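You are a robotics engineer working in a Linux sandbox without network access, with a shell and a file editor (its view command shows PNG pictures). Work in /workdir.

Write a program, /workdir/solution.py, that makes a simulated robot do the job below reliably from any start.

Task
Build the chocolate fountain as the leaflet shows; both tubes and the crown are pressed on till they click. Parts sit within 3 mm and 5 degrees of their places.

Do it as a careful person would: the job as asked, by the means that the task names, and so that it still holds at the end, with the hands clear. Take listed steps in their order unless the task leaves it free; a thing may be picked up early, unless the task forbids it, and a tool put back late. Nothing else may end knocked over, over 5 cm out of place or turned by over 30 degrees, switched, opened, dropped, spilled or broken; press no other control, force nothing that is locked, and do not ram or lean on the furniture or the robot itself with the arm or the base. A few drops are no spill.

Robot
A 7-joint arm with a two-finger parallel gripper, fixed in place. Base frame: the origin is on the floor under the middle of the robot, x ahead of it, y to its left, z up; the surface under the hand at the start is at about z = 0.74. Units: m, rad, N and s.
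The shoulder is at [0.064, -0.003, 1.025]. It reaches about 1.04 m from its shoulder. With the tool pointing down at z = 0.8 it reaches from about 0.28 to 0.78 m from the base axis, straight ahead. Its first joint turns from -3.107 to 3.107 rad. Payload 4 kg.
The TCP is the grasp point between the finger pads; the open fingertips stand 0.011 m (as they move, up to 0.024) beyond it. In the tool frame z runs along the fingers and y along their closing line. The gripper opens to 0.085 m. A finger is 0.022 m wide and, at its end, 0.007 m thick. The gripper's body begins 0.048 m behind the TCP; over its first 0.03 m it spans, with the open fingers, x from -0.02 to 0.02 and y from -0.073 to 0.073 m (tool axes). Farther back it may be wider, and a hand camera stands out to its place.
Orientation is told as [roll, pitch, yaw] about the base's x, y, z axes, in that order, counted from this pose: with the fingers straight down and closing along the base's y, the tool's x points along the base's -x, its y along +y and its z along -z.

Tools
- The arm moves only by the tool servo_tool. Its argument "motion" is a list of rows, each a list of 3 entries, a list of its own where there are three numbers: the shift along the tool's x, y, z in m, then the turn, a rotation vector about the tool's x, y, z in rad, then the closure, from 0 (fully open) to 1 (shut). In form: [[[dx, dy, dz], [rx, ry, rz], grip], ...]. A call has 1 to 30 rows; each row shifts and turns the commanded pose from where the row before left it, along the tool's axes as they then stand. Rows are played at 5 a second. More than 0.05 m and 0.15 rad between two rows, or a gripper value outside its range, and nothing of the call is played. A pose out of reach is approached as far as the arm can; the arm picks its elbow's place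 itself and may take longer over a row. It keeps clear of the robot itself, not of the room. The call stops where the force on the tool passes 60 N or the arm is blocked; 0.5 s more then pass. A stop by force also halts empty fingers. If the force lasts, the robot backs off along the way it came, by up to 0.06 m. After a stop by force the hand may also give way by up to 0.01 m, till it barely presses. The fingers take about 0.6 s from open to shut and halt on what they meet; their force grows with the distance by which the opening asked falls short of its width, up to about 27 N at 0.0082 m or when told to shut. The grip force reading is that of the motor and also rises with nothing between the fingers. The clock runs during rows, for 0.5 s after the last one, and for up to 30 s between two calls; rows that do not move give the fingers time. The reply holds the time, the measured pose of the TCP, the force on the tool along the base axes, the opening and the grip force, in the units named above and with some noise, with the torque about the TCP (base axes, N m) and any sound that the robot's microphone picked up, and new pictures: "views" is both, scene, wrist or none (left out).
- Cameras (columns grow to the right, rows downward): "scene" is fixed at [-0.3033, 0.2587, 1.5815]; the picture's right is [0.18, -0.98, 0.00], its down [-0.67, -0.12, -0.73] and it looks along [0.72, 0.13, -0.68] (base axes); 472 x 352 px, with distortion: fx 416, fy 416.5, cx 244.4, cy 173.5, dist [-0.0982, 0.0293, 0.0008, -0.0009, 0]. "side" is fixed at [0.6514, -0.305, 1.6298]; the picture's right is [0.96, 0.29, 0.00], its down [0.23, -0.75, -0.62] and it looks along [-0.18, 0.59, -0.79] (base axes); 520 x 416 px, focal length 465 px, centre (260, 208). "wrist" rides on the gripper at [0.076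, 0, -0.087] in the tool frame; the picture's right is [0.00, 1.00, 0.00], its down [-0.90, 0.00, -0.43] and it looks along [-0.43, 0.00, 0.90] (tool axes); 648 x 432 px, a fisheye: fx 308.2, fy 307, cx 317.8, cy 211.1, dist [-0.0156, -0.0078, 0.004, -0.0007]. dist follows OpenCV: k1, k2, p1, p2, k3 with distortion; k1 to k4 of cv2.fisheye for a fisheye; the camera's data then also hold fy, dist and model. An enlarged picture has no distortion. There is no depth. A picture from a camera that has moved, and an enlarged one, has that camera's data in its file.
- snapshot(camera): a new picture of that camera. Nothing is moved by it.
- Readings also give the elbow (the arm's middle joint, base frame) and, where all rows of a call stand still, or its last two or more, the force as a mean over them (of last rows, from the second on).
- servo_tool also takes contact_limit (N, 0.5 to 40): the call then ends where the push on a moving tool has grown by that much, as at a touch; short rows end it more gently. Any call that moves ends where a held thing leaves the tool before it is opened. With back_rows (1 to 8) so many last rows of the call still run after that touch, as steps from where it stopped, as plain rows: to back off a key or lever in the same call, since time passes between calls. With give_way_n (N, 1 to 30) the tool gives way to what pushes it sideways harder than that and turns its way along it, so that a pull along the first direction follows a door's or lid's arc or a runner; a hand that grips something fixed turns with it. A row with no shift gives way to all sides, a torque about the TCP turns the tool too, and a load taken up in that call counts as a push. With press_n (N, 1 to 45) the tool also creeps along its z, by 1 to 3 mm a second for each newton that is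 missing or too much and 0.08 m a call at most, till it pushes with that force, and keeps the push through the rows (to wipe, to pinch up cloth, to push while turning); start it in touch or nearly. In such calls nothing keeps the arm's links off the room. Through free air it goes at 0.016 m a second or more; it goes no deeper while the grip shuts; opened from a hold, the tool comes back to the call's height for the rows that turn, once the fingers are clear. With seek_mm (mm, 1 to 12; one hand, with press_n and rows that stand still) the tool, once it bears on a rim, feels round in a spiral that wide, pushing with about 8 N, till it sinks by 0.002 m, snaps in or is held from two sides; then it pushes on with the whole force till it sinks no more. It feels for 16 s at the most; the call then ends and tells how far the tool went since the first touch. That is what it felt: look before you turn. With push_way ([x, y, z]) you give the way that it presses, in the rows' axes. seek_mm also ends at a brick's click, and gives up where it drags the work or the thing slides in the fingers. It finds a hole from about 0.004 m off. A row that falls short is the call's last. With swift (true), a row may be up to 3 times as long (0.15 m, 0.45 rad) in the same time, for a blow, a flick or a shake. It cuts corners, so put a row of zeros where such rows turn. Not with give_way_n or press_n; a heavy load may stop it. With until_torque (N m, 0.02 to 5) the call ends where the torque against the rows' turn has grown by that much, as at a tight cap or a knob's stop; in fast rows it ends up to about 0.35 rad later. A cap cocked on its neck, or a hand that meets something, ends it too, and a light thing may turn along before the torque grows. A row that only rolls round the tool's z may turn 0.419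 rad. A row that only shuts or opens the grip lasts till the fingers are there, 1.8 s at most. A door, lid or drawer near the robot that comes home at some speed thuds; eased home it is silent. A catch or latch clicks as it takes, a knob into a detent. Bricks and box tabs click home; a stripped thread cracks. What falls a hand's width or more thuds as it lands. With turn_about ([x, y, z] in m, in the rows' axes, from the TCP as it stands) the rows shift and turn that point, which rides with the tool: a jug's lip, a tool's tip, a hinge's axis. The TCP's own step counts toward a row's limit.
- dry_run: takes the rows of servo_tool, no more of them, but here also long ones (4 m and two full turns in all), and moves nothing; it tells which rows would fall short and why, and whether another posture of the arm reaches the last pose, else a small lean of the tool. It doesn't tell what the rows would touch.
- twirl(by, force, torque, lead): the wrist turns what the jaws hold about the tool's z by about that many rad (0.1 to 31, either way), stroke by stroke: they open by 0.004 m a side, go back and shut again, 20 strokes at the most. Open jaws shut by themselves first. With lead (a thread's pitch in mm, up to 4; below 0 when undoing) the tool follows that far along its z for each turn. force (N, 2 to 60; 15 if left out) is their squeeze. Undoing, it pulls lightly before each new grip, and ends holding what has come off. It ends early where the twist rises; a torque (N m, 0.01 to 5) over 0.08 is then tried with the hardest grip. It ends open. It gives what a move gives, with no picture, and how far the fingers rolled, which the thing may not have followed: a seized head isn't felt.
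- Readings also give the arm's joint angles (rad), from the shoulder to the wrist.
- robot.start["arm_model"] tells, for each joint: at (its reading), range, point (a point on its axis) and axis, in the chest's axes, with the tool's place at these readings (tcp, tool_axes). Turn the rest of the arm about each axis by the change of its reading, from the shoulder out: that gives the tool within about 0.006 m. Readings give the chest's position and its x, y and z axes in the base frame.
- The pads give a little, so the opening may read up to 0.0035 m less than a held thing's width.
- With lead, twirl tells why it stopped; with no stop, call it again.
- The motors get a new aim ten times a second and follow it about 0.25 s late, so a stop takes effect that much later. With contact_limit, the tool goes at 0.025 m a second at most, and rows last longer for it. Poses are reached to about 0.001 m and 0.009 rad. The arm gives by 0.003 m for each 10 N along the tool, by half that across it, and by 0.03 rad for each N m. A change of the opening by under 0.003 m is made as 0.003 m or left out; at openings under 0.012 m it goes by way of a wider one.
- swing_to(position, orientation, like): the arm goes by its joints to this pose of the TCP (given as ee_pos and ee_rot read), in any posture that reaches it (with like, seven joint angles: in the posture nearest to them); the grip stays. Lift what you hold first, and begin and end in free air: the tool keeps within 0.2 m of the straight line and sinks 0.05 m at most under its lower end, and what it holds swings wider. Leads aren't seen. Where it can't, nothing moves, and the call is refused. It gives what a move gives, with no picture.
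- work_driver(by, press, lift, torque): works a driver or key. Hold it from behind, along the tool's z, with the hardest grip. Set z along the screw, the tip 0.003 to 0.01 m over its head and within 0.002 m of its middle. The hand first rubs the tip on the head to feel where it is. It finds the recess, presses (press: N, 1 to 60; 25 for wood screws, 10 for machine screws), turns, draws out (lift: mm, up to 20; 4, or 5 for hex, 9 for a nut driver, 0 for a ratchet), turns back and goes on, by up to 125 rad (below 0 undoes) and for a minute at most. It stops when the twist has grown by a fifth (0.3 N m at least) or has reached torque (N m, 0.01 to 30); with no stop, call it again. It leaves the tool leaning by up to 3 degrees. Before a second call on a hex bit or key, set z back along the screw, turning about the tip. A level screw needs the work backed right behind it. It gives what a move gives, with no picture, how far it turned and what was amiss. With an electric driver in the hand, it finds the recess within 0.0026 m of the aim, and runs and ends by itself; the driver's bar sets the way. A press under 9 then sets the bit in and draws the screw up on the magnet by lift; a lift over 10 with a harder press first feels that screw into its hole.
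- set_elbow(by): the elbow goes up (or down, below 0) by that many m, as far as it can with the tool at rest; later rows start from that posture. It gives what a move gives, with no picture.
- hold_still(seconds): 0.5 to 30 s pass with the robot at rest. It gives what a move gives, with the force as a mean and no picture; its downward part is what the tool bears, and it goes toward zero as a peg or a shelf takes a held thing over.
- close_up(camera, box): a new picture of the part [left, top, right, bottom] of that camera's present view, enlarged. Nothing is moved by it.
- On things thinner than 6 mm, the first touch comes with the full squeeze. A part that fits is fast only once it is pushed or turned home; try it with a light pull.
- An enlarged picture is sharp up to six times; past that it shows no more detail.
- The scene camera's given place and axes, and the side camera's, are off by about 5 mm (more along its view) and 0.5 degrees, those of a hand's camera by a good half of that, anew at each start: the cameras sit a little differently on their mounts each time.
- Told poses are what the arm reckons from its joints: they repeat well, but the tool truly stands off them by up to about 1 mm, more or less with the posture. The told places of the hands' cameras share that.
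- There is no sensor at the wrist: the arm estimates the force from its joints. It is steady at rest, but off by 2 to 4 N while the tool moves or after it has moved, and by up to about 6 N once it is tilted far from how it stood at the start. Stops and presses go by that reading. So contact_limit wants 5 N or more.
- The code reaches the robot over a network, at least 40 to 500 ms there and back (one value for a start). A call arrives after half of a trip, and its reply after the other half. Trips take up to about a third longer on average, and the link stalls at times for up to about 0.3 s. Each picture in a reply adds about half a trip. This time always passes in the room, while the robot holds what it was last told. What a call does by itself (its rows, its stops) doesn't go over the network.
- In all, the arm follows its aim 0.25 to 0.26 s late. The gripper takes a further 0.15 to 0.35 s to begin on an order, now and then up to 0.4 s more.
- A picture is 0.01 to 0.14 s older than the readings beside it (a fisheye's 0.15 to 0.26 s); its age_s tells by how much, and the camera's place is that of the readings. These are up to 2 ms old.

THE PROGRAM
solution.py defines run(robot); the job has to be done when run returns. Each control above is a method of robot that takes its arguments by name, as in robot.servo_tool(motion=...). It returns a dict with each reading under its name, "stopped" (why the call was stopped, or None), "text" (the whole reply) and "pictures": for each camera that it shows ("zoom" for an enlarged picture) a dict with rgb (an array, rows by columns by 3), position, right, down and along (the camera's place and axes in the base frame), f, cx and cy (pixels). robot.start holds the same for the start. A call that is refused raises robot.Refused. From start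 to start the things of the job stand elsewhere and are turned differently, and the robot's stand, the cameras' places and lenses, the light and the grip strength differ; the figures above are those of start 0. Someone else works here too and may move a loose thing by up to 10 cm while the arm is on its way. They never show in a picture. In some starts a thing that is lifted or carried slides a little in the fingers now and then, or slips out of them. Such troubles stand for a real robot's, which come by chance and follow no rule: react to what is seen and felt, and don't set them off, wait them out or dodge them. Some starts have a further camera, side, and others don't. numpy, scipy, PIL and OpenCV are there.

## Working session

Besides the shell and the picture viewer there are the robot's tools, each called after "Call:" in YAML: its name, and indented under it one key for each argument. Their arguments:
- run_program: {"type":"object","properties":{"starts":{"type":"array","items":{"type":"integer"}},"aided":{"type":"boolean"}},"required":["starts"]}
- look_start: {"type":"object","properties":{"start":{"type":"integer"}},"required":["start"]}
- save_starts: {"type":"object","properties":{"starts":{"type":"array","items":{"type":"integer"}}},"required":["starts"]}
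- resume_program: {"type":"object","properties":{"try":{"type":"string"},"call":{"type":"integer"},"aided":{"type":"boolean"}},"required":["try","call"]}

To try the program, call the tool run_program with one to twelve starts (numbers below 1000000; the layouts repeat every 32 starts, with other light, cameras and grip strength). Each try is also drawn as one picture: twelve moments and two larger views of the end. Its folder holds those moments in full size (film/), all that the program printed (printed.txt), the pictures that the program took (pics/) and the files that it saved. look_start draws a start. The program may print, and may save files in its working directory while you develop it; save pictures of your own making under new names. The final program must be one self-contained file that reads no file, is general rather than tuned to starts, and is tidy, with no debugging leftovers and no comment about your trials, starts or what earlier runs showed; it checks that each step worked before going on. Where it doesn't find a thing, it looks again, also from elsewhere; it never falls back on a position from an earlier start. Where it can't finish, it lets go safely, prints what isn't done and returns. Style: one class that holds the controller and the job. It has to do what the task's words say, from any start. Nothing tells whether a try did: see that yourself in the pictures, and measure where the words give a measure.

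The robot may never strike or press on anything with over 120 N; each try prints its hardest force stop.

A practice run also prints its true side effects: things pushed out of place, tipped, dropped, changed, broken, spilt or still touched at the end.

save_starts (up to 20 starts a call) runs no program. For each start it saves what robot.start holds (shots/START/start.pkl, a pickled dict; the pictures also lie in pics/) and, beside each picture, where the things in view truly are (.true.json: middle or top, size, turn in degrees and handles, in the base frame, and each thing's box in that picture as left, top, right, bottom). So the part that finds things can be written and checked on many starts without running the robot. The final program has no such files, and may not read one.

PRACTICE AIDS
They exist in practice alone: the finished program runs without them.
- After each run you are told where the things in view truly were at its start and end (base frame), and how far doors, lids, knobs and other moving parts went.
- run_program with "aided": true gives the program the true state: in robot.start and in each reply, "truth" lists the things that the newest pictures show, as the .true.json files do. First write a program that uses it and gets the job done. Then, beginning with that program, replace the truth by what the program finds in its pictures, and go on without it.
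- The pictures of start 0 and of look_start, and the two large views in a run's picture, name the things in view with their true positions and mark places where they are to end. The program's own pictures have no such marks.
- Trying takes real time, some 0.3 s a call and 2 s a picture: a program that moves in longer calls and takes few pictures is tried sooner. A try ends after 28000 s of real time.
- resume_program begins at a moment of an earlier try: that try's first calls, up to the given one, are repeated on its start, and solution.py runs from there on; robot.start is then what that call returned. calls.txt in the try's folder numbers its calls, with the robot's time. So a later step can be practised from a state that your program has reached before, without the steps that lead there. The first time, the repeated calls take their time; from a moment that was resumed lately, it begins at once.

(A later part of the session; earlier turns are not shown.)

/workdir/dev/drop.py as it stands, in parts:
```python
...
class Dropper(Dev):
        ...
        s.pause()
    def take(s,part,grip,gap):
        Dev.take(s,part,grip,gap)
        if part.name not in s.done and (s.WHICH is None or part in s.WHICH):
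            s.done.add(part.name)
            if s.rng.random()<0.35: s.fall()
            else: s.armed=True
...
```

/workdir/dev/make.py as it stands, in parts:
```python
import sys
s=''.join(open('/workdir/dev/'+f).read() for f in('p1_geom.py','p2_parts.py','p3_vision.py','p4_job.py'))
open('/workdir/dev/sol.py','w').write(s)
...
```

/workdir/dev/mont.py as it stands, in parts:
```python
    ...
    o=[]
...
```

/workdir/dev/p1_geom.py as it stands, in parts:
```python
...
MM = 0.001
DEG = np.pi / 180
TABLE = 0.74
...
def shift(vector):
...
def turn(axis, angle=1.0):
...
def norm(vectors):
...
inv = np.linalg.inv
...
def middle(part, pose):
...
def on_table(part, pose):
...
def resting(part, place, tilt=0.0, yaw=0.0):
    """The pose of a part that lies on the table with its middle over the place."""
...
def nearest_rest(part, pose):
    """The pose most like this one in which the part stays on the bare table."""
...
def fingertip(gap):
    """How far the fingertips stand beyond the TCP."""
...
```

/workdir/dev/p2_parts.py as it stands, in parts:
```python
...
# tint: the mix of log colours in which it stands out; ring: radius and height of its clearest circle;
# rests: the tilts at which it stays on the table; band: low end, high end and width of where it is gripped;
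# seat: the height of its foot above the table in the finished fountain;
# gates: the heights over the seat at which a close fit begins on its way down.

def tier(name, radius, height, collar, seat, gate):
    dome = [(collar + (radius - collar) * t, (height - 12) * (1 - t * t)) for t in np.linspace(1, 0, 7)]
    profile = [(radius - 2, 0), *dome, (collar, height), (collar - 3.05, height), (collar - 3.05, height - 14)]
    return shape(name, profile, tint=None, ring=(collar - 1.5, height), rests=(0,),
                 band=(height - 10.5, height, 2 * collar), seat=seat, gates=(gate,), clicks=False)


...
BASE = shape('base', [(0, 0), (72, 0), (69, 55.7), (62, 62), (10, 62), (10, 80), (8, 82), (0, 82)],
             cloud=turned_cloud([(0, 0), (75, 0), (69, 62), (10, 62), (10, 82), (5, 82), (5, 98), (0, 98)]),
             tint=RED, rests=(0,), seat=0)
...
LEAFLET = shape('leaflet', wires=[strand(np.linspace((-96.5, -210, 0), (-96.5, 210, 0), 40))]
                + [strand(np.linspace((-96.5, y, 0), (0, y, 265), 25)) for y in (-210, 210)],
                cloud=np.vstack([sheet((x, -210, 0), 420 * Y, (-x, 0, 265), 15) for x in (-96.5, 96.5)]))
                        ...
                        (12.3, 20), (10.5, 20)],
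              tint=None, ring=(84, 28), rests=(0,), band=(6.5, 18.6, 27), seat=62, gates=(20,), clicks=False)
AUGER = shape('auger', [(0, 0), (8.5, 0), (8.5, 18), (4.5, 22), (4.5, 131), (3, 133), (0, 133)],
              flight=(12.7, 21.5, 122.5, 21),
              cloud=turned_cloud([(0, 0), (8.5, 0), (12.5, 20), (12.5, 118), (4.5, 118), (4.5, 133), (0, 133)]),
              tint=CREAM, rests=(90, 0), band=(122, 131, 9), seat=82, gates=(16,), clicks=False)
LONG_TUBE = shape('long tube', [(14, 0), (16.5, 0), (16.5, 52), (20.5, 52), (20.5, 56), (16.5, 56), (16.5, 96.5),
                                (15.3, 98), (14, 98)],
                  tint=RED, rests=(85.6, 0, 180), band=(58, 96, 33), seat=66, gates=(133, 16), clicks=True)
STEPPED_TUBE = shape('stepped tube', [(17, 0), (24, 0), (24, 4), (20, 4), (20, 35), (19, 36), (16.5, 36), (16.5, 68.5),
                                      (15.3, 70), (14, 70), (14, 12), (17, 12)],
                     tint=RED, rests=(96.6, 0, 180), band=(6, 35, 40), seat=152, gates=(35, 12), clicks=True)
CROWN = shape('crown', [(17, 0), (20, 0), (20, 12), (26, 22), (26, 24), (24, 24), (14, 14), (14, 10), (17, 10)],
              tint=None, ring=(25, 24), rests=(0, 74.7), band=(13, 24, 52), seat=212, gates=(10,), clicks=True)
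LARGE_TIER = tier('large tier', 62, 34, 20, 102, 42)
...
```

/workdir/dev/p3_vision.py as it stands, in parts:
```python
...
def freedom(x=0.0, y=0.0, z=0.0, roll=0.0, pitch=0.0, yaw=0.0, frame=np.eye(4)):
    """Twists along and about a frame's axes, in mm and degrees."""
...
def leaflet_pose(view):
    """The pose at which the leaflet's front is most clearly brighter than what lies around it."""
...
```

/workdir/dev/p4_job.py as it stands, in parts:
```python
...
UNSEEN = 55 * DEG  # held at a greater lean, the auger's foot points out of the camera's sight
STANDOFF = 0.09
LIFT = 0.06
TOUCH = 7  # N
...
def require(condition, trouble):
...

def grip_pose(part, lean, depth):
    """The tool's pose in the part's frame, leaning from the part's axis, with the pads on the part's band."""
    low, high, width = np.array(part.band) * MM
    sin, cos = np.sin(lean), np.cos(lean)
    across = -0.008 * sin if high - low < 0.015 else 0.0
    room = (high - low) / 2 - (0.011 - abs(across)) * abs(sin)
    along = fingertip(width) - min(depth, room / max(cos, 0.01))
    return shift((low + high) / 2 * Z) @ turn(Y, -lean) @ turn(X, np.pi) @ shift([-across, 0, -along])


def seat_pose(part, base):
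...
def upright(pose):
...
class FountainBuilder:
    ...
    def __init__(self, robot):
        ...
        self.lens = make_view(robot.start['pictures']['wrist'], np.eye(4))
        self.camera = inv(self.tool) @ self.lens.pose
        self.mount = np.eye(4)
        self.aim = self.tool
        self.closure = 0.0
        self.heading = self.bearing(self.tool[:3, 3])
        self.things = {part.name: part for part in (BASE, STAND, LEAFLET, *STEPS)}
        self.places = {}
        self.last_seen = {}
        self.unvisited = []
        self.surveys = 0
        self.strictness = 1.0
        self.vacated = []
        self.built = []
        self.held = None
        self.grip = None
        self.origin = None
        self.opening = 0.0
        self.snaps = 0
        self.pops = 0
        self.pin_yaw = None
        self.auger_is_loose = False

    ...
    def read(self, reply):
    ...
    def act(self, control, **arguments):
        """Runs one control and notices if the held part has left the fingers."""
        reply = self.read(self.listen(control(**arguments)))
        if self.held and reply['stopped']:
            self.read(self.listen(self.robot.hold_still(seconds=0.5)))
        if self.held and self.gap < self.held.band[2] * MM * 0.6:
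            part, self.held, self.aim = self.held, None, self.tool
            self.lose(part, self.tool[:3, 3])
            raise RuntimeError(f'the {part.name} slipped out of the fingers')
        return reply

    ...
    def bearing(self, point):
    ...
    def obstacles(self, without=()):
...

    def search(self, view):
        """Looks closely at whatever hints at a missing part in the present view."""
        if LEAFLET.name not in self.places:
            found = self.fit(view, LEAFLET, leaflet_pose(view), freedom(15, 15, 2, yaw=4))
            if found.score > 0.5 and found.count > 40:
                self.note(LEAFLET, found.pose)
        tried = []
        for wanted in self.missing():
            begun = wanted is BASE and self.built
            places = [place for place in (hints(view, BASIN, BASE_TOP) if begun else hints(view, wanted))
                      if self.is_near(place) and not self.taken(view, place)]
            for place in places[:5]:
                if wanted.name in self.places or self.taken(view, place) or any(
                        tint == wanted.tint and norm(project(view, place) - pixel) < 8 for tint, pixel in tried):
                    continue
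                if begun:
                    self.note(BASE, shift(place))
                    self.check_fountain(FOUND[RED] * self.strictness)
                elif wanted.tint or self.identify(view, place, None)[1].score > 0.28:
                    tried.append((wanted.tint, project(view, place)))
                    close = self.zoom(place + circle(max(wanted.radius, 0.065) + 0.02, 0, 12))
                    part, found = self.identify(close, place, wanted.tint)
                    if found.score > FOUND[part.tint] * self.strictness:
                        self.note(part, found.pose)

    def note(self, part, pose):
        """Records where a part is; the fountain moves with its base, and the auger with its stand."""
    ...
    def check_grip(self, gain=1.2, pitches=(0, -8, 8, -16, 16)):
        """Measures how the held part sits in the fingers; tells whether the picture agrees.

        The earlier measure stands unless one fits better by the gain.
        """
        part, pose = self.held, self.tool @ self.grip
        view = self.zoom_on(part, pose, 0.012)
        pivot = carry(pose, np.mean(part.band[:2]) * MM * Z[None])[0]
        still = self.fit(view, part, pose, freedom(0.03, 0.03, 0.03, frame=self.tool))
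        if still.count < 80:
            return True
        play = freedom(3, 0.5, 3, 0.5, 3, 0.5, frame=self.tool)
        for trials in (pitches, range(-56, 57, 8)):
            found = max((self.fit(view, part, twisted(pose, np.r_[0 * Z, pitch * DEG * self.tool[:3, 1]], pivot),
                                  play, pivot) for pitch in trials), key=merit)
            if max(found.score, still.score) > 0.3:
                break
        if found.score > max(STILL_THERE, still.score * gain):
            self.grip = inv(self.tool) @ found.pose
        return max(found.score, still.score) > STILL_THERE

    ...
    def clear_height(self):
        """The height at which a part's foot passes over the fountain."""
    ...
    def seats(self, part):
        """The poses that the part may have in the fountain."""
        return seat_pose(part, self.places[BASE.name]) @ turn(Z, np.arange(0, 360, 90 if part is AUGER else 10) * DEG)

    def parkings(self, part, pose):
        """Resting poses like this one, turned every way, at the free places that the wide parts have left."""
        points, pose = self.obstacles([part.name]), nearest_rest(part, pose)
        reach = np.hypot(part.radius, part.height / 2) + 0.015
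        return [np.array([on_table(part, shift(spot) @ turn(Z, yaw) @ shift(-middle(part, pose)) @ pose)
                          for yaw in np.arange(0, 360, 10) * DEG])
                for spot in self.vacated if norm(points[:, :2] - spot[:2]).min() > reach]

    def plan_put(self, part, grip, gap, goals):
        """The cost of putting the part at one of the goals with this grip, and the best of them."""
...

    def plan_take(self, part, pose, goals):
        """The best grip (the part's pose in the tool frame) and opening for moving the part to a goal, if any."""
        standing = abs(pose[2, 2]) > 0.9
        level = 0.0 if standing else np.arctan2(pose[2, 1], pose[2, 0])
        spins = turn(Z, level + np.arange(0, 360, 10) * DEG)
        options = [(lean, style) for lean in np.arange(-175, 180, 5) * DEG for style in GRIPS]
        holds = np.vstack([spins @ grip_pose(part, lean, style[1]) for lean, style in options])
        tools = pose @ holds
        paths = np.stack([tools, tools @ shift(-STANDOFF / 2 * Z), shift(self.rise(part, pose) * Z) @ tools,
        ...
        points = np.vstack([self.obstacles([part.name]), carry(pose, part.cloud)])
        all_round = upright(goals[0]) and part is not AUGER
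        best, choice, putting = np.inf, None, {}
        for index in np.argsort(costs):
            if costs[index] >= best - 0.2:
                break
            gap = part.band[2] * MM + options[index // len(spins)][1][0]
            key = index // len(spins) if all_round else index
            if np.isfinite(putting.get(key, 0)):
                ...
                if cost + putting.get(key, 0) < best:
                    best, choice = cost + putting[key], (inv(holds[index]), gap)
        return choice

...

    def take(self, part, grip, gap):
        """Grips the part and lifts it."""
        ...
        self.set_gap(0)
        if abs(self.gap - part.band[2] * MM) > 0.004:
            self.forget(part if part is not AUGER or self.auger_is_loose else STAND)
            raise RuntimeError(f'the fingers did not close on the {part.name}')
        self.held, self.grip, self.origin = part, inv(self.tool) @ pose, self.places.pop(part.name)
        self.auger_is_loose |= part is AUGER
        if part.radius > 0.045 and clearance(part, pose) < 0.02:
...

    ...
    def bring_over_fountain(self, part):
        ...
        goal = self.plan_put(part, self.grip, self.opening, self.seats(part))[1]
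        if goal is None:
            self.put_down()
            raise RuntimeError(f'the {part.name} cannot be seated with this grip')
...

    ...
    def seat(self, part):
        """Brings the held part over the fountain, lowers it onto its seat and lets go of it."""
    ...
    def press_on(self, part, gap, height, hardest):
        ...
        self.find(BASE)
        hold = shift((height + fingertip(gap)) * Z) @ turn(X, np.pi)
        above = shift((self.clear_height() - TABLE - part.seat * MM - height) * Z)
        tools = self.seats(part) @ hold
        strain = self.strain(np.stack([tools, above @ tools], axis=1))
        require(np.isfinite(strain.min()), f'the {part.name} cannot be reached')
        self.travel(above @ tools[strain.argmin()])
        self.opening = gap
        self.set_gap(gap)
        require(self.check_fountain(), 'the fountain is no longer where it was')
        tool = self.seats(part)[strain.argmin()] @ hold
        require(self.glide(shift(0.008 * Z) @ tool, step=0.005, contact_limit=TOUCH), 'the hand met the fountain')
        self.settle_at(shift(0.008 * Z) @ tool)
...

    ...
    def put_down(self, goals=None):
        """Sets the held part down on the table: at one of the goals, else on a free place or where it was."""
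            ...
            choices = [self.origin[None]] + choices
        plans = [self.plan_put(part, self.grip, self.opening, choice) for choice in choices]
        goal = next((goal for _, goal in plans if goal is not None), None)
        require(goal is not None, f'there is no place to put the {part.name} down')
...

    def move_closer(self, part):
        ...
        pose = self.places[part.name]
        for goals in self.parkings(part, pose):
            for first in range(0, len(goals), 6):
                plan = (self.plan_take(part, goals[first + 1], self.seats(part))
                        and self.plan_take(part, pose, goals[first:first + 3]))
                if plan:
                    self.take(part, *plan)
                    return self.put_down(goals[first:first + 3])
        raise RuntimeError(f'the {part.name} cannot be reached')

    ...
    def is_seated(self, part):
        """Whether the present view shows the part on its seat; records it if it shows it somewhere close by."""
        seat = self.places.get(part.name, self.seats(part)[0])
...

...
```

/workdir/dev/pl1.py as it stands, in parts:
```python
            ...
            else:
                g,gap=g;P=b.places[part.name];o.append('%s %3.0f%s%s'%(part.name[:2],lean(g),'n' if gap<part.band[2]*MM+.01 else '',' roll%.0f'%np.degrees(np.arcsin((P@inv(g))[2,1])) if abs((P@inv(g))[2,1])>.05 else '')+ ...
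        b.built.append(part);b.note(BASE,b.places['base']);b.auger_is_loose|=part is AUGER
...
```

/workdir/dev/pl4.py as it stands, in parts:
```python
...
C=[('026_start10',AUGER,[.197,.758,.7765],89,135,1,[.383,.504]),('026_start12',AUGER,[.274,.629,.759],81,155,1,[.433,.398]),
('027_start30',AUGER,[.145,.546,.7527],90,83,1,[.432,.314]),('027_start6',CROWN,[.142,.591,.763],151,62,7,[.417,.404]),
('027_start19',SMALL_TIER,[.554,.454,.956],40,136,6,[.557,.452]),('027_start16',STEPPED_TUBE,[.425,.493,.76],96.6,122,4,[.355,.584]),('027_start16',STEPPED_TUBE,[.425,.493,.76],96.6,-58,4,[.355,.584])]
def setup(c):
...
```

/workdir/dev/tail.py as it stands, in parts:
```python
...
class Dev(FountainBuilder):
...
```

```bash
cd /workdir/dev && for i in 1_geom 2_parts 3_vision 4_job; do cp p$i.py p${i%%_*}_v5.py; done && python - <<'EOF'
import re
def sub(f,a,b,n=1):
    s=open(f).read(); assert s.count(a)>=1,(f,a); 
    if n: assert s.count(a)==n,(f,a,s.count(a))
    open(f,'w').write(s.replace(a,b))
P='p2_parts.py'; J='p4_job.py'
sub(P,"""# rests: the tilts at which it stays on the table; band: low end, high end and width of where it is gripped;
# seat: the height""","""# rests: the tilts at which it stays on the table;
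# bands: low end, high end and width of where it is gripped to be seated, then of where else it can be picked up;
# seat: the height""")
sub(P,"band=(height - 10.5, height, 2 * collar)","bands=[(height - 10.5, height, 2 * collar)]")
sub(P,"band=(6.5, 18.6, 27)","bands=[(6.5, 18.6, 27)]")
sub(P,"band=(122, 131, 9)","bands=[(122, 131, 9), (1, 17, 17)]")
sub(P,"band=(58, 96, 33), seat=66, gates=(133, 16), clicks=True)","bands=[(58, 96, 33), (2, 50, 33)],\n                  seat=66, gates=(133, 16), clicks=True)")
sub(P,"band=(6, 35, 40), seat=152, gates=(35, 12), clicks=True)","bands=[(6, 35, 40), (38, 68, 33)],\n                     seat=152, gates=(35, 12), clicks=True)")
sub(P,"band=(13, 24, 52), seat=212, gates=(10,), clicks=True)","bands=[(13, 24, 52), (0, 12, 40)],\n              seat=212, gates=(10,), clicks=True)")
sub(J,'''def grip_pose(part, lean, depth):
    """The tool's pose in the part's frame, leaning from the part's axis, with the pads on the part's band."""
    low, high, width = np.array(part.band) * MM''','''def grip_pose(band, lean, depth):
    """The tool's pose in a part's frame, leaning from the part's axis, with the pads on the band."""
    low, high, width = np.array(band) * MM''')
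sub(J,"STANDOFF = 0.09\n","SPINS = turn(Z, np.arange(0, 360, 10) * DEG)\nSTANDOFF = 0.09\n")
sub(J,"        self.grip = None\n","        self.grip = None\n        self.band = None\n")
sub(J,"        self.last_seen = {}\n","        self.leaflet_fits = []\n        self.last_seen = {}\n")
sub(J,"self.held.band[2]","self.band[2]")
sub(J,"np.mean(part.band[:2])","np.mean(self.band[:2])")
sub(J,'''    def search(self, view):
        """Looks closely at whatever hints at a missing part in the present view."""
        if LEAFLET.name not in self.places:
            found = self.fit(view, LEAFLET, leaflet_pose(view), freedom(15, 15, 2, yaw=4))
            if found.score > 0.5 and found.count > 40:
                self.note(LEAFLET, found.pose)
        tried = []''','''    def search_leaflet(self, view):
        """Takes for the leaflet the best of all fits so far that faces the base and stands on no other thing."""
        found = self.fit(view, LEAFLET, leaflet_pose(view), freedom(15, 15, 2, yaw=4))
        if found.score > 0.5 and found.count > 40:
            self.leaflet_fits.append(found)
        self.places.pop(LEAFLET.name, None)
        for fit in sorted(self.leaflet_fits, key=merit, reverse=True):
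            around = {name: (inv(fit.pose) @ pose)[:2, 3] for name, pose in self.places.items()}
            base = around.get(BASE.name, -0.3 * X)
            if base[0] < 0 and norm(base) < 0.6 and not any((abs(spot) < (0.09, 0.2)).all() for spot in around.values()):
                return self.note(LEAFLET, fit.pose)

    def search(self, view):
        """Looks closely at whatever hints at a missing part in the present view."""
        self.search_leaflet(view)
        tried = []''')
sub(J,'''        return seat_pose(part, self.places[BASE.name]) @ turn(Z, np.arange(0, 360, 90 if part is AUGER else 10) * DEG)
''','''        return seat_pose(part, self.places[BASE.name]) @ SPINS[::9 if part is AUGER else 1]
''')
sub(J,'''        """Resting poses like this one, turned every way, at the free places that the wide parts have left."""
        points, pose = self.obstacles([part.name]), nearest_rest(part, pose)
        reach = np.hypot(part.radius, part.height / 2) + 0.015
        return [np.array([on_table(part, shift(spot) @ turn(Z, yaw) @ shift(-middle(part, pose)) @ pose)
                          for yaw in np.arange(0, 360, 10) * DEG])
                for spot in self.vacated if norm(points[:, :2] - spot[:2]).min() > reach]
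''','''        """The ways to rest the part, each at any spin, on the free places that the wide parts have left."""
        points, reach = self.obstacles([part.name]), np.hypot(part.radius, part.height / 2) + 0.015
        spots = [spot for spot in self.vacated if norm(points[:, :2] - spot[:2]).min() > reach]
        tilts = sorted((rest * DEG for rest in part.rests if rest < 180), key=lambda tilt: abs(np.cos(tilt) - pose[2, 2]))
        return [resting(part, spot, tilt, self.bearing(spot) + yaw * DEG) @ SPINS for tilt in tilts for spot in spots
                for yaw in ((180, 150, 210, 120, 240, 90, 270, 0, 45, 315) if tilt else (0,))]
''')
sub(J,'''    def plan_take(self, part, pose, goals):
        """The best grip (the part's pose in the tool frame) and opening for moving the part to a goal, if any."""
        standing = abs(pose[2, 2]) > 0.9
        level = 0.0 if standing else np.arctan2(pose[2, 1], pose[2, 0])
        spins = turn(Z, level + np.arange(0, 360, 10) * DEG)
''','''    def plan_take(self, part, pose, goals, band=None):
        """The best grip (the part's pose in the tool frame), opening and band for moving the part to a goal, if any."""
        band, standing = band or part.bands[0], abs(pose[2, 2]) > 0.9
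        spins = turn(Z, 0.0 if standing else np.arctan2(pose[2, 1], pose[2, 0])) @ SPINS
''')
sub(J,"grip_pose(part, lean, style[1])","grip_pose(band, lean, style[1])")
sub(J,"        all_round = upright(goals[0]) and part is not AUGER\n","")
sub(J,"            gap = part.band[2] * MM + options","            gap = band[2] * MM + options")
sub(J,"if all_round else index","if len(goals) == len(SPINS) else index")
sub(J,"(inv(holds[index]), gap)\n        return choice","(inv(holds[index]), gap, band)\n        return choice")
sub(J,"    def take(self, part, grip, gap):","    def take(self, part, grip, gap, band):")
sub(J,"abs(self.gap - part.band[2] * MM)","abs(self.gap - band[2] * MM)")
sub(J,"        self.held, self.grip, self.origin = part, inv(self.tool) @ pose, self.places.pop(part.name)\n","        self.held, self.grip, self.band, self.origin = part, inv(self.tool) @ pose, band, self.places.pop(part.name)\n")
sub(J,"""        if goal is None:
            self.put_down()""","""        if goal is None or self.band != part.bands[0]:
            self.put_down()""")
sub(J,'''        hold = shift((height + fingertip(gap)) * Z) @ turn(X, np.pi)
        above = shift((self.clear_height() - TABLE - part.seat * MM - height) * Z)
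        tools = self.seats(part) @ hold
        strain = self.strain(np.stack([tools, above @ tools], axis=1))
        require(np.isfinite(strain.min()), f'the {part.name} cannot be reached')
''','''        above = shift((self.clear_height() - TABLE - part.seat * MM - height) * Z)
        for lean in np.arange(0, 41, 4) * DEG:
            corner = [0.011 * np.sign(lean), 0, -fingertip(gap)]
            hold = shift(height * Z) @ turn(Y, -lean) @ turn(X, np.pi) @ shift(corner)
            tools = self.seats(part) @ hold
            strain = self.strain(np.stack([tools, above @ tools], axis=1))
            if np.isfinite(strain.min()):
                break
        require(np.isfinite(strain.min()), f'the {part.name} cannot be reached')
''')
sub(J,'''        plans = [self.plan_put(part, self.grip, self.opening, choice) for choice in choices]
''','''        plans = (self.plan_put(part, self.grip, self.opening, choice) for choice in choices)
''')
sub(J,'''        for goals in self.parkings(part, pose):
            for first in range(0, len(goals), 6):
                plan = (self.plan_take(part, goals[first + 1], self.seats(part))
                        and self.plan_take(part, pose, goals[first:first + 3]))
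                if plan:
                    self.take(part, *plan)
                    return self.put_down(goals[first:first + 3])
''','''        for band in part.bands:
            for goals in self.parkings(part, pose) if self.plan_take(part, pose, pose[None], band) else []:
                plan = self.plan_take(part, pose, goals, band)
                if plan and self.plan_take(part, goals[0], self.seats(part)):
                    self.take(part, *plan)
                    return self.put_down(goals)
''')
sub(J,"""Whether the present view shows the part on its seat; records it if it shows it somewhere close by.""","""Whether the present view shows the part on its seat.""")
sub('drop.py',"def take(s,part,grip,gap):\n        Dev.take(s,part,grip,gap)","def take(s,part,*plan):\n        Dev.take(s,part,*plan)")
sub('pl1.py',"g,gap=g;","g,gap,_=g;"); sub('pl1.py',"part.band[2]","part.bands[0][2]")
EOF
grep -n "upright\|nearest_rest\|\.band\b" p1_geom.py p3_vision.py p4_job.py; python make.py; cat > pl7.py <<'EOF'
from pl4 import *
def lean(g): return round(pl1.lean(g[0]))
def rescue(b,part,pose):
    t0=time.time()
    g=b.plan_take(part,pose,b.seats(part))
    if g: return 'direct %d'%lean(g)
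    for band in part.bands:
        for goals in b.parkings(part,pose) if b.plan_take(part,pose,pose[None],band) else []:
            plan=b.plan_take(part,pose,goals,band)
            if plan:
                s=b.plan_take(part,goals[0],b.seats(part))
                if s: return 'band %s lean %d -> tilt %.0f az %.0f then %d (%.0fs)'%(band,lean(plan),np.degrees(np.arccos(goals[0][2,2])),np.degrees(np.arctan2(goals[0][1,2],goals[0][0,2])-b.bearing(goals[0][:3,3]))%360,lean(s),time.time()-t0)
    return 'NONE (%.0fs)'%(time.time()-t0)
if __name__=='__main__':
  for c in C:
    b,part,pose=setup(c); print(c[0],part.name,rescue(b,part,pose),flush=True)
  b,part,pose=setup(C[3])
  for xy in ([.142,.591],[.3,.3],[.6,.2],[.7,.1],[.52,.45]):
    for tilt,az in((180,0),(74.7,0),(74.7,90),(74.7,180),(74.7,270)):
        p=resting(part,xy,tilt*DEG,az*DEG); b.places[part.name]=p; print(xy,tilt,az,rescue(b,part,p),flush=True)
EOF
timeout 560 python pl7.py
```

```text
p1_geom.py:136:def nearest_rest(part, pose):
p1_geom.py:144:    return norm((nearest_rest(part, pose) - pose)[:3, 2]) < 2 * DEG and abs(clearance(part, pose)) < 0.006
p3_vision.py:199:    """The tilts at which a part is told from afar: by its colour at any rest, by its circle only upright."""
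p4_job.py:44:def upright(pose):
p4_job.py:76:        self.band = None
p4_job.py:105:        if self.held and self.gap < self.band[2] * MM * 0.6:
p4_job.py:641:        pivot = carry(pose, np.mean(self.band[:2]) * MM * Z[None])[0]
p4_job.py:700:        costs += 3 * np.abs(tools[:, 2, 1]) + 0.9 * np.arccos(np.clip(-tools[:, 2, 2], -1, 1)) * (not upright(pose))
p4_job.py:740:        self.held, self.grip, self.band, self.origin = part, inv(self.tool) @ pose, band, self.places.pop(part.name)
p4_job.py:777:        if goal is None or self.band != part.bands[0]:
026_start10 auger direct -90
026_start12 auger direct 45
027_start30 auger direct -90
027_start6 crown band (13, 24, 52) lean 140 -> tilt 75 az 269 then -60 (4s)
027_start19 small tier direct 30
027_start16 stepped tube direct -90
027_start16 stepped tube direct 55
[0.142, 0.591] 180 0 band (0, 12, 40) lean 140 -> tilt 75 az 269 then -60 (9s)
[0.142, 0.591] 74.7 0 direct -60
[0.142, 0.591] 74.7 90 direct 65
[0.142, 0.591] 74.7 180 direct 40
[0.142, 0.591] 74.7 270 direct -65
[0.3, 0.3] 180 0 band (0, 12, 40) lean 140 -> tilt 75 az 269 then -60 (16s)
[0.3, 0.3] 74.7 0 direct -80
[0.3, 0.3] 74.7 90 direct 65
[0.3, 0.3] 74.7 180 direct -75
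[0.3, 0.3] 74.7 270 direct -75
[0.6, 0.2] 180 0 band (0, 12, 40) lean 140 -> tilt 75 az 269 then -60 (9s)
[0.6, 0.2] 74.7 0 direct 65
[0.6, 0.2] 74.7 90 direct 45
[0.6, 0.2] 74.7 180 direct -65
[0.6, 0.2] 74.7 270 direct 30
[0.7, 0.1] 180 0 band (0, 12, 40) lean 140 -> tilt 75 az 269 then -60 (4s)
[0.7, 0.1] 74.7 0 direct 75
[0.7, 0.1] 74.7 90 direct -60
[0.7, 0.1] 74.7 180 direct -60
[0.7, 0.1] 74.7 270 direct 30
[0.52, 0.45] 180 0 NONE (75s)
[0.52, 0.45] 74.7 0 direct 70
[0.52, 0.45] 74.7 90 NONE (2s)
[0.52, 0.45] 74.7 180 band (0, 12, 40) lean -90 -> tilt 75 az 180 then -65 (3s)
[0.52, 0.45] 74.7 270 NONE (3s)
```

```bash
cd /workdir && grep -n "FORCED\|LANDED\|confirm\|EXC\|>search_fallen\|plan lean\|HEARD" runs/030_start6/log.txt | sed -e 's/  */ /g' | awk '/crown/{p=1} p' | cut -c1-260 | head -60; cat dev/zl.py
```

```text
917: FORCED DROP crown [156. 574. 858.] tilt 1.3 az -107 yaw -6.8 [19. -5. 14.]
918: #580 883.0 servo 7x d[ -9.7 77.8 -54.6] r0.0 -> p[231.7, 554.4, 934.2] f[-1.9, 0.1, -0.5] gap 63.3 gf 0 HEARD thud
921: LANDED ('steel crown', [0.212, 0.494, 0.762], 75, 0)
922: EXC in look_past_load RuntimeError('the crown slipped out of the fingers')
964:>>>>search_fallen crown
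969: confirm first 0.55 [149. 636. 747.] tilt 106.6 az -115 yaw 107.1 | 0.50 [164. 618. 779.] tilt 106.6 az -115 yaw 107.0 | 0.50 [142. 639. 748.] tilt 73.4 az 65 yaw 106.0
970: confirm then 0.38 [165. 621. 774.] tilt 99.9 az -115 yaw 121.4 | 0.37 [143. 635. 758.] tilt 80.1 az 65 yaw 120.2 TRUE ([0.212, 0.494, 0.762], 75, 92.0)
972: confirm first 0.53 [183. 668. 755.] tilt 65.7 az 65 yaw 85.7 | 0.52 [188. 634. 769.] tilt 101.1 az -25 yaw 91.3 | 0.51 [188. 636. 765.] tilt 101.1 az -25 yaw 91.2
973: confirm then 0.29 [190. 635. 770.] tilt 96.2 az -26 yaw 79.4 | 0.45 [170. 669. 761.] tilt 80.5 az 65 yaw 108.4 | 0.28 [190. 634. 770.] tilt 96.0 az -24 yaw 94.9 TRUE ([0.212, 0.494, 0.762], 75, 92.0)
975: confirm first 0.49 [212. 492. 763.] tilt 74.6 az -116 yaw -111.9 | 0.49 [212. 492. 763.] tilt 74.6 az -116 yaw -111.9 | 0.46 [212. 492. 763.] tilt 74.6 az -116 yaw -126.5
976: confirm then 0.51 [212. 492. 763.] tilt 74.7 az -116 yaw -111.9 | 0.51 [212. 492. 763.] tilt 74.7 az -116 yaw -111.9 | 0.51 [212. 492. 763.] tilt 74.7 az -116 yaw -126.5 | 0.51 [212. 492. 763.] tilt 74.7 az -116 yaw -126.6 | 0.32 [204. 472. 761.] tilt 67.
993: plan lean -70 gap 68 cpu 0.0
1015: EXC in look_past_load RuntimeError('the crown slipped out of the fingers')
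1057:>>>>search_fallen crown
1062: confirm first 0.52 [146. 660. 755.] tilt 70.7 az 155 yaw 127.5 | 0.51 [147. 658. 760.] tilt 70.8 az 155 yaw 127.4 | 0.50 [183. 665. 760.] tilt 74.2 az 65 yaw 91.8
1063: confirm then 0.29 [149. 653. 770.] tilt 78.9 az 159 yaw 114.5 | 0.49 [183. 665. 758.] tilt 76.0 az 65 yaw 94.6 | 0.49 [179. 666. 760.] tilt 76.0 az 65 yaw 94.5 TRUE ([0.216, 0.499, 0.762], 75, 108.0)
1065: confirm first 0.50 [188. 633. 771.] tilt 101.1 az -25 yaw 113.3 | 0.35 [176. 611. 785.] tilt 97.0 az -116 yaw 126.4
1066: confirm then 0.28 [190. 634. 773.] tilt 100.4 az -27 yaw 110.8 | 0.26 [176. 616. 778.] tilt 95.7 az -113 yaw 133.0 TRUE ([0.216, 0.499, 0.762], 75, 108.0)
1068: confirm first 0.49 [146. 347. 751.] tilt 67.7 az -135 yaw -115.5 | 0.49 [119. 374. 753.] tilt 67.8 az -135 yaw -143.2 | 0.48 [148. 343. 748.] tilt 67.7 az -135 yaw -110.8
1069: confirm then TRUE ([0.216, 0.499, 0.762], 75, 108.0)
1106:>>>>search_fallen crown
1112: confirm first 0.55 [181. 622. 779.] tilt 91.7 az 155 yaw 46.4 | 0.54 [187. 635. 780.] tilt 88.3 az -25 yaw 48.4 | 0.54 [192. 646. 778.] tilt 91.7 az 155 yaw -71.4
1113: confirm then 0.52 [178. 623. 781.] tilt 101.2 az 155 yaw -0.6 | 0.34 [184. 633. 786.] tilt 79.1 az -25 yaw 3.0 | 0.39 [192. 648. 767.] tilt 99.7 az 155 yaw -35.5 | 0.38 [183. 633. 787.] tilt 79.0 az -25 yaw -33.9 | 0.52 [209. 628. 772.] tilt 101.2 az 155
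1115: confirm first 0.52 [214. 634. 754.] tilt 91.7 az 155 yaw 48.5
1116: confirm then TRUE ([0.216, 0.499, 0.762], 75, 108.0)
1118: confirm first 0.52 [142. 649. 757.] tilt 83.0 az 155 yaw 147.1 | 0.52 [145. 655. 755.] tilt 83.0 az 155 yaw 94.8 | 0.51 [144. 648. 774.] tilt 83.0 az 155 yaw 147.1
1119: confirm then 0.28 [144. 645. 783.] tilt 84.2 az 154 yaw 145.7 | 0.29 [148. 651. 780.] tilt 84.4 az 154 yaw 88.8 | 0.27 [129. 668. 778.] tilt 95.6 az -25 yaw 88.3 TRUE ([0.216, 0.499, 0.762], 75, 108.0)
1144: plan lean -100 gap 68 cpu 0.3
1149: EXC in measure RuntimeError('the crown is no longer where it was')
1188:>>>>search_fallen crown
1193: confirm first 0.53 [184. 627. 780.] tilt 90.4 az -25 yaw 66.4 | 0.53 [187. 634. 780.] tilt 90.4 az -25 yaw 66.8 | 0.51 [207. 619. 783.] tilt 89.6 az 155 yaw 68.7
1194: confirm then 0.36 [180. 627. 787.] tilt 79.0 az -25 yaw 21.9 | 0.37 [184. 635. 787.] tilt 78.9 az -25 yaw 21.2 | 0.51 [205. 621. 776.] tilt 101.2 az 155 yaw 1.4 | 0.52 [187. 636. 764.] tilt 78.8 az -25 yaw 21.3 | 0.35 [178. 622. 779.] tilt 83.3 az -24 ya
1196: confirm first 0.52 [146. 659. 754.] tilt 81.0 az 155 yaw 102.5 | 0.51 [147. 655. 769.] tilt 80.9 az 155 yaw 103.7 | 0.51 [148. 662. 754.] tilt 80.9 az 155 yaw 103.7
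1197: confirm then 0.28 [148. 654. 776.] tilt 79.4 az 157 yaw 109.5 | 0.51 [175. 668. 760.] tilt 75.5 az 65 yaw 75.2 TRUE ([0.216, 0.499, 0.762], 75, 108.0)
1199: confirm first 0.50 [323. 623. 778.] tilt 110.1 az -144 yaw 18.1 | 0.48 [295. 618. 778.] tilt 70.0 az 35 yaw 20.2 | 0.47 [309. 614. 752.] tilt 70.0 az 36 yaw 18.1
1200: confirm then 0.33 [316. 620. 788.] tilt 100.1 az -144 yaw 3.9 | 0.27 [299. 621. 770.] tilt 69.4 az 34 yaw 20.4 TRUE ([0.216, 0.499, 0.762], 75, 108.0)
1220: plan lean -60 gap 68 cpu 0.2
1223: plan lean 65 gap 68 cpu 0.1
1226: plan lean 60 gap 68 cpu 0.1
1229: plan lean 30 gap 68 cpu 0.1
1232: plan lean -65 gap 68 cpu 0.1
1235: plan lean -65 gap 68 cpu 0.1
1238: plan lean -60 gap 68 cpu 0.2
1241: plan lean 65 gap 68 cpu 0.1
1244: plan lean 60 gap 68 cpu 0.1
1247: plan lean 30 gap 68 cpu 0.1
1250: plan lean -65 gap 68 cpu 0.1
1253: plan lean -65 gap 68 cpu 0.1
1256: plan lean -75 gap 68 cpu 0.1
1259: plan lean 75 gap 68 cpu 0.1
1262: plan lean -65 gap 68 cpu 0.1
1265: plan lean -60 gap 68 cpu 0.1
1268: plan lean -60 gap 68 cpu 0.1
1271: plan lean 30 gap 68 cpu 0.1
1274: plan lean -75 gap 68 cpu 0.1
1277: plan lean 75 gap 68 cpu 0.1
1280: plan lean -65 gap 68 cpu 0.1
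1283: plan lean -60 gap 68 cpu 0.1
1286: plan lean -60 gap 68 cpu 0.1
1289: plan lean 30 gap 68 cpu 0.1
from rm import *
def zooms(run,after,true,part,b):
    out=[]; last=None
    for f in sorted(os.listdir(f'/workdir/runs/{run}/pics')):
        if not f.endswith('.png') or int(f[:3])<=after: continue
        if 'wrist' in f: last=f[:-4]
        if 'zoom' in f and last:
            c=json.load(open(f'/workdir/runs/{run}/pics/{f[:-4]}.json')); w=json.load(open(f'/workdir/runs/{run}/pics/{last}.json'))
            if norm(np.array(c['position'])-w['position'])>0.002: continue
            V(b,last); tool=b.tool; v=V(b,f[:-4]); v.tool=tool
            px=project(v,true+circle(max(part.radius,part.height/2)*0.8,0,8))
            if in_frame(v,px).all():
                v.open=open_area(v,[carry(tool,c) for c in box_corners(hand_boxes(0)[:7])]); out.append((f[:-4],v))
    return out
if __name__=='__main__':
    ims=[]
    for run,part,true,n,base,stand,after in CASES:
        z=zooms(run,after,np.array(true),part,B(run)); print(run,[n[:3] for n,v in z]); ims+=[label(v.rgb[:,:,::-1].astype(np.uint8).copy(),run[-7:]+n[:3],1.5) for n,v in z[:2]]
    tile(ims,6,0.33)
```

```bash
cd /workdir && sed -n 964,1020p runs/030_start6/log.txt | sed -e 's/  */ /g' | cut -c1-200; ls runs/030_start6/pics | grep png | tail -130 | tr '\n' ' '; ls runs/030_start6/ov_* | tail -20 | tr '\n' ' '
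```

```text
>>>>search_fallen crown
 #629 955.4 servo 4x d[0. 0. 0.] r0.0 -> p[518.1, -66.4, 1131.5] f[-0.7, 1.3, 2.3] gap 0.0 gf 18 
 #630 958.7 swing [ 0.56 0.04 0.01 1.65 -0. 1.07 0.01] dq0.13 -> p[439.9, 231.4, 1121.5] f[-1.5, -0.7, 0.4] gap 0.0 gf 19 
 #631 961.2 swing [ 1.25 -0. -0. 1.72 -0. 1.04 0. ] dq0.48 -> p[196.0, 403.4, 1111.2] f[-1.1, -0.8, -0.4] gap 0.0 gf 19 
 #644 987.1 swing [ 1.53 0.5 0. 1.64 -0. 0.62 0. ] dq0.02 -> p[84.7, 582.8, 937.6] f[-1.7, -1.8, 1.3] gap 0.0 gf 19 
 confirm first 0.55 [149. 636. 747.] tilt 106.6 az -115 yaw 107.1 | 0.50 [164. 618. 779.] tilt 106.6 az -115 yaw 107.0 | 0.50 [142. 639. 748.] tilt 73.4 az 65 yaw 106.0
 confirm then 0.38 [165. 621. 774.] tilt 99.9 az -115 yaw 121.4 | 0.37 [143. 635. 758.] tilt 80.1 az 65 yaw 120.2 TRUE ([0.212, 0.494, 0.762], 75, 92.0)
 #647 990.1 swing [ 1.48 0.57 0. 1.49 -0. 0.7 0. ] dq0.01 -> p[113.9, 616.9, 945.0] f[-1.1, -2.1, -1.0] gap 0.0 gf 19 
 confirm first 0.53 [183. 668. 755.] tilt 65.7 az 65 yaw 85.7 | 0.52 [188. 634. 769.] tilt 101.1 az -25 yaw 91.3 | 0.51 [188. 636. 765.] tilt 101.1 az -25 yaw 91.2
 confirm then 0.29 [190. 635. 770.] tilt 96.2 az -26 yaw 79.4 | 0.45 [170. 669. 761.] tilt 80.5 az 65 yaw 108.4 | 0.28 [190. 634. 770.] tilt 96.0 az -24 yaw 94.9 TRUE ([0.212, 0.494, 0.762], 75, 92.0)
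 #650 994.8 swing [ 1.38 0.22 0. 2.02 -0. 0.52 0. ] dq0.01 -> p[147.0, 447.4, 954.0] f[-1.1, -1.2, 0.0] gap 0.0 gf 19 
 confirm first 0.49 [212. 492. 763.] tilt 74.6 az -116 yaw -111.9 | 0.49 [212. 492. 763.] tilt 74.6 az -116 yaw -111.9 | 0.46 [212. 492. 763.] tilt 74.6 az -116 yaw -126.5
 confirm then 0.51 [212. 492. 763.] tilt 74.7 az -116 yaw -111.9 | 0.51 [212. 492. 763.] tilt 74.7 az -116 yaw -111.9 | 0.51 [212. 492. 763.] tilt 74.7 az -116 yaw -126.5 | 0.51 [212. 492. 763.] tilt 
 #653 998.3 swing [ 1.27 0.06 0. 1.86 -0. 0.84 0. ] dq0.02 -> p[189.6, 416.8, 1051.4] f[-1.2, -0.4, -1.2] gap 0.0 gf 19 
>>>search 
>>>find base crown
 fit[locate] zoom crown score 0.49 n 192 at [212.2 492.5 762.4] moved [ 0.3 -1.1 9.4] tilt 74.7 az -116 yaw -111.9 ERR [ 0.2 -1.5 0.4] tilt 75 yaw 92.0 (#655)
 fit[locate] zoom crown score 0.34 n 67 at [388.3 464.5 801.6] moved [ 0. 0.4 -0.1] tilt 96.3 az 117 yaw 9.8 ERR [176.3 -29.5 39.6] tilt 75 yaw 92.0 (#655)
 fit[locate] zoom crown score 0.45 n 177 at [315. 548.4 829.2] moved [-0.1 0. 0.2] tilt 67.2 az 36 yaw 58.6 ERR [103. 54.4 67.2] tilt 75 yaw 92.0 (#655)
 fit[locate] zoom crown score 0.53 n 177 at [182.9 667.9 754.7] moved [-0.7 0.1 0.6] tilt 65.7 az 65 yaw 85.7 ERR [-29.1 173.9 -7.3] tilt 75 yaw 92.0 (#655)
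 fit[locate] zoom crown score 0.55 n 178 at [149.3 635.5 747.4] moved [-0.3 1.8 -5.6] tilt 106.5 az -115 yaw 107.1 ERR [-62.7 141.5 -14.6] tilt 75 yaw 92.0 (#655)
 fit[locate] zoom crown score 0.31 n 192 at [202.7 473.1 760.7] moved [-0.9 -0.2 7.7] tilt 64.7 az 63 yaw 86.1 ERR [ -9.3 -20.9 -1.3] tilt 75 yaw 92.0 (#655)
 fit[locate] zoom crown score 0.29 n 192 at [202.6 473.2 760.2] moved [0. 0. 0.1] tilt 64.7 az 63 yaw 57.1 ERR [ -9.4 -20.8 -1.8] tilt 75 yaw 92.0 (#655)
 fit[locate] zoom crown score 0.25 n 158 at [337.9 414.2 808.1] moved [-0.1 -0.2 -0.7] tilt 73.8 az -13 yaw -4.8 ERR [125.9 -79.8 46.1] tilt 75 yaw 92.0 (#655)
 fit[locate] zoom crown score 0.17 n 176 at [413.2 450.6 952.6] moved [ 0.4 -0.3 -0.3] tilt 116.5 az -133 yaw -7.4 ERR [201.2 -43.4 190.6] tilt 75 yaw 92.0 (#655)
 fit[locate] zoom crown score 0.44 n 177 at [331.1 562.5 777.5] moved [ 1.2 0.7 -0.5] tilt 67.3 az 36 yaw 55.7 ERR [119.1 68.5 15.5] tilt 75 yaw 92.0 (#655)
 fit[locate] wide auger stand score 0.85 n 64 at [167. 646.9 752.1] moved [0.6 1.2 0.1] tilt 0.0 az 0 yaw 64.7 ERR [ 1. -0.1 0.1] tilt 0 yaw -25.0 (#655)
 fit[locate] wide crown score 0.44 n 190 at [211.6 493.1 762.4] moved [-0.5 1.2 -0.1] tilt 74.7 az -116 yaw -111.8 ERR [-0.4 -0.9 0.4] tilt 75 yaw 92.0 (#655)
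>>plan_take crown
 plan lean -70 gap 68 cpu 0.0
>>take crown
 #656 1002.0 swing [ 1.29 0.57 0. 1.7 0.02 0.79 -0.17] dq0.03 -> p[201.8, 473.3, 867.6] f[-0.4, -1.9, 1.2] gap 0.0 gf 20 
 #658 1005.4 servo 4x d[0. 0. 0.] r0.0 -> p[201.7, 473.2, 868.1] f[-0.3, -1.8, 1.3] gap 68.3 gf 0 
>>>measure crown
 fit[measure] zoom crown score 0.36 n 123 at [209.3 493.8 763.1] moved [-2.2 0.7 0.6] tilt 74.7 az -116 yaw -112.2 ERR [-2.7 -0.2 1.1] tilt 75 yaw 92.0 (#659)
 #660 1008.4 servo cont=8 10x d[-0.3 -2.5 49.3] r0.3 -> p[201.5, 477.8, 819.2] f[-0.2, -1.1, 0.9] gap 68.3 gf 0 
>>>measure crown
 fit[measure] zoom crown score 0.44 n 114 at [212.3 492.6 763.1] moved [ 2.9 -1.2 0.6] tilt 74.7 az -116 yaw -112.0 ERR [ 0.3 -1.4 1.1] tilt 75 yaw 92.0 (#661)
 #662 1011.2 servo cont=8 9x d[ 0.2 3.3 40. ] r0.2 -> p[205.5, 479.1, 779.0] f[-1.6, -0.3, 2.9] gap 68.3 gf 0 
>>>measure crown
 fit[measure] zoom crown score 0.44 n 163 at [212.4 492.3 763.1] moved [ 0.2 -0.3 0.6] tilt 74.7 az -116 yaw -112.0 ERR [ 0.4 -1.7 1.1] tilt 75 yaw 92.0 (#663)
 #664 1013.3 servo 4x d[0. 0. 0.] r0.0 -> p[205.6, 479.2, 779.3] f[-1.5, -0.3, 2.9] gap 51.3 gf 25 
 #665 1015.2 servo 6x d[ 4.9 0. -59.8] r0.0 -> p[205.7, 478.9, 839.6] f[-2.3, -1.1, -1.6] gap 51.3 gf 25 
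>>>check_grip 
 grip change [0.3 0.7 0.6] [ 0.1 0.1 -0.2]
 fit[check_grip] zoom crown score 0.45 n 157 at [213.3 492. 822.8] moved [ 0.8 -0. -0.6] tilt 74.8 az -115 yaw -111.9 ERR [ 0.3 -1. -0.2] tilt 75 yaw 97.0 (#666)
>>seat crown
>>>find base
>>>look_past_load 
 #667 1018.8 swing [ 1.29 0.39 0.02 1.7 -0. 0.73 -0.16] dq0.13 -> p[210.4, 497.0, 895.5] f[-1.2, -1.8, 2.8] gap 0.0 gf 19 STOP ing le 
 TEXT moment: [0.23, -0.23, 0.06] | stopped: the held thing left the tool; the commanded pose is now the measured one
 EXC in look_past_load RuntimeError('the crown slipped out of the fingers')
>draw_back 
 #669 1022.0 servo 4x d[0. 0. 0.] r0.0 -> p[209.8, 494.4, 889.5] f[-1.2, -0.6, 2.8] gap 68.1 gf 0 
 #670 1024.4 servo 9x d[ 0. -0. -90.] r0.0 -> p[204.0, 479.1, 979.2] f[0.1, 0.7, 0.2] gap 68.1 gf 0 
>add crown
>>locate crown
625_zoom.png 628_zoom.png 632_scene.png 639_wrist.png 642_wrist.png 645_wrist.png 649_wrist.png 652_wrist.png 655_wrist.png 659_wrist.png 663_wrist.png 668_wrist.png 669_zoom.png 675_wrist.png 679_wrist.png 684_wrist.png 685_zoom.png 686_zoom.png 687_zoom.png 688_zoom.png 689_zoom.png 690_zoom.png 691_zoom.png 692_zoom.png 693_zoom.png 694_zoom.png 698_zoom.png 701_zoom.png 704_zoom.png 707_wrist.png 711_zoom.png 713_zoom.png 715_zoom.png 718_zoom.png 726_wrist.png 729_wrist.png 733_wrist.png 737_wrist.png 740_wrist.png 743_wrist.png 747_wrist.png 751_wrist.png 755_wrist.png 756_zoom.png 762_wrist.png 766_wrist.png 772_wrist.png 773_zoom.png 774_zoom.png 775_zoom.png 776_zoom.png 777_zoom.png 778_zoom.png 779_zoom.png 780_zoom.png 781_zoom.png 782_zoom.png 785_zoom.png 788_zoom.png 791_zoom.png 794_wrist.png 795_zoom.png 799_wrist.png 802_wrist.png 805_wrist.png 809_wrist.png 813_wrist.png 816_wrist.png 820_wrist.png 824_wrist.png 828_wrist.png 834_wrist.png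 839_wrist.png 845_wrist.png 846_zoom.png 847_zoom.png 848_zoom.png 849_zoom.png 850_zoom.png 851_zoom.png 853_zoom.png 854_zoom.png 855_zoom.png 856_zoom.png 859_zoom.png 862_zoom.png 865_zoom.png 869_zoom.png 876_wrist.png 879_wrist.png 882_wrist.png 886_wrist.png 889_wrist.png 893_wrist.png 897_wrist.png 901_wrist.png 905_wrist.png 906_zoom.png 910_wrist.png 915_wrist.png 916_zoom.png 917_zoom.png 918_zoom.png 919_zoom.png 920_zoom.png 921_zoom.png 922_zoom.png 923_zoom.png 924_zoom.png 925_zoom.png 928_zoom.png 931_zoom.png 934_zoom.png 938_wrist.png 939_zoom.png 944_wrist.png 945_zoom.png 951_wrist.png 952_zoom.png 957_zoom.png 964_wrist.png 967_wrist.png 970_wrist.png 974_wrist.png 977_wrist.png 980_wrist.png 984_wrist.png 988_wrist.png 992_wrist.png 999_wrist.png runs/030_start6/ov_546_small_tier.jpg runs/030_start6/ov_549_small_tier.jpg runs/030_start6/ov_554_small_tier.jpg runs/030_start6/ov_557_small_tier.jpg runs/030_start6/ov_563_small_tier.jpg runs/030_start6/ov_570_crown.jpg runs/030_start6/ov_572_crown.jpg runs/030_start6/ov_575_crown.jpg runs/030_start6/ov_578_crown.jpg runs/030_start6/ov_655_crown.jpg runs/030_start6/ov_659_crown.jpg runs/030_start6/ov_661_crown.jpg runs/030_start6/ov_663_crown.jpg runs/030_start6/ov_666_crown.jpg runs/030_start6/ov_809_crown.jpg runs/030_start6/ov_813_crown.jpg runs/030_start6/ov_881_crown.jpg runs/030_start6/ov_887_crown.jpg runs/030_start6/ov_893_crown.jpg runs/030_start6/ov_898_crown.jpg 
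```

```bash
cd /workdir/dev && R=../runs/030_start6; python mont.py 4 0.45 $R/ov_659_crown.jpg $R/ov_661_crown.jpg $R/ov_663_crown.jpg $R/ov_666_crown.jpg $R/pics/684_wrist.png $R/pics/685_zoom.png $R/ov_809_crown.jpg $R/pics/773_zoom.png
```

```text
(no output)
```

View /workdir/dev/t.png

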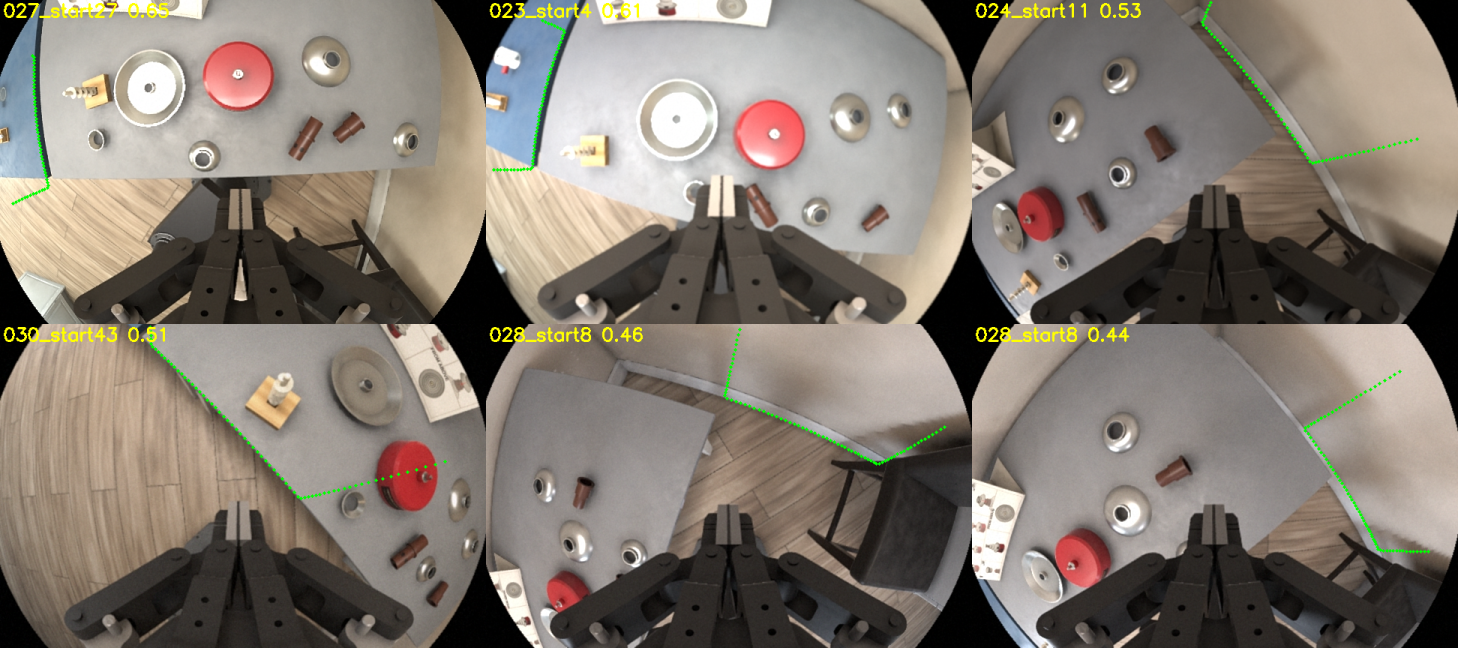

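```bash
cd /workdir/dev && cat mont.py; ls -la t.png dev/t.png /workdir/t.png 2>&1; cd /workdir; R=runs/030_start6; python dev/mont.py 4 0.45 $R/ov_659_crown.jpg $R/ov_661_crown.jpg $R/ov_663_crown.jpg $R/ov_666_crown.jpg $R/pics/684_wrist.png $R/pics/685_zoom.png $R/ov_809_crown.jpg $R/pics/773_zoom.png; ls -la dev/t.png
```

```text
import sys,cv2,numpy as np,glob
def mont(files,cols,out,scale=1,label=True):
    ims=[cv2.imread(f) for f in files]
    h=max(i.shape[0] for i in ims);w=max(i.shape[1] for i in ims)
    o=[]
    for f,i in zip(files,ims):
        c=np.zeros((h,w,3),np.uint8);c[:i.shape[0],:i.shape[1]]=i
        if scale!=1:c=cv2.resize(c,None,fx=scale,fy=scale,interpolation=cv2.INTER_AREA if scale<1 else cv2.INTER_CUBIC)
        if label:cv2.putText(c,f.split('/')[-1][:-4],(3,14),0,.5,(0,255,255),1)
        o.append(c)
    while len(o)%cols:o.append(o[0]*0)
    cv2.imwrite(out,np.vstack([np.hstack(o[i:i+cols]) for i in range(0,len(o),cols)]))
if __name__=='__main__':
    mont(sys.argv[3:],int(sys.argv[1]),'dev/t.png',float(sys.argv[2]))
ls: cannot access 'dev/t.png': No such file or directory
ls: cannot access '/workdir/t.png': No such file or directory
-rw-r--r-- 1 agent agent 1426409 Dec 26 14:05 t.png
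-rw-r--r-- 1 agent agent 823284 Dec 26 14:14 dev/t.png
```

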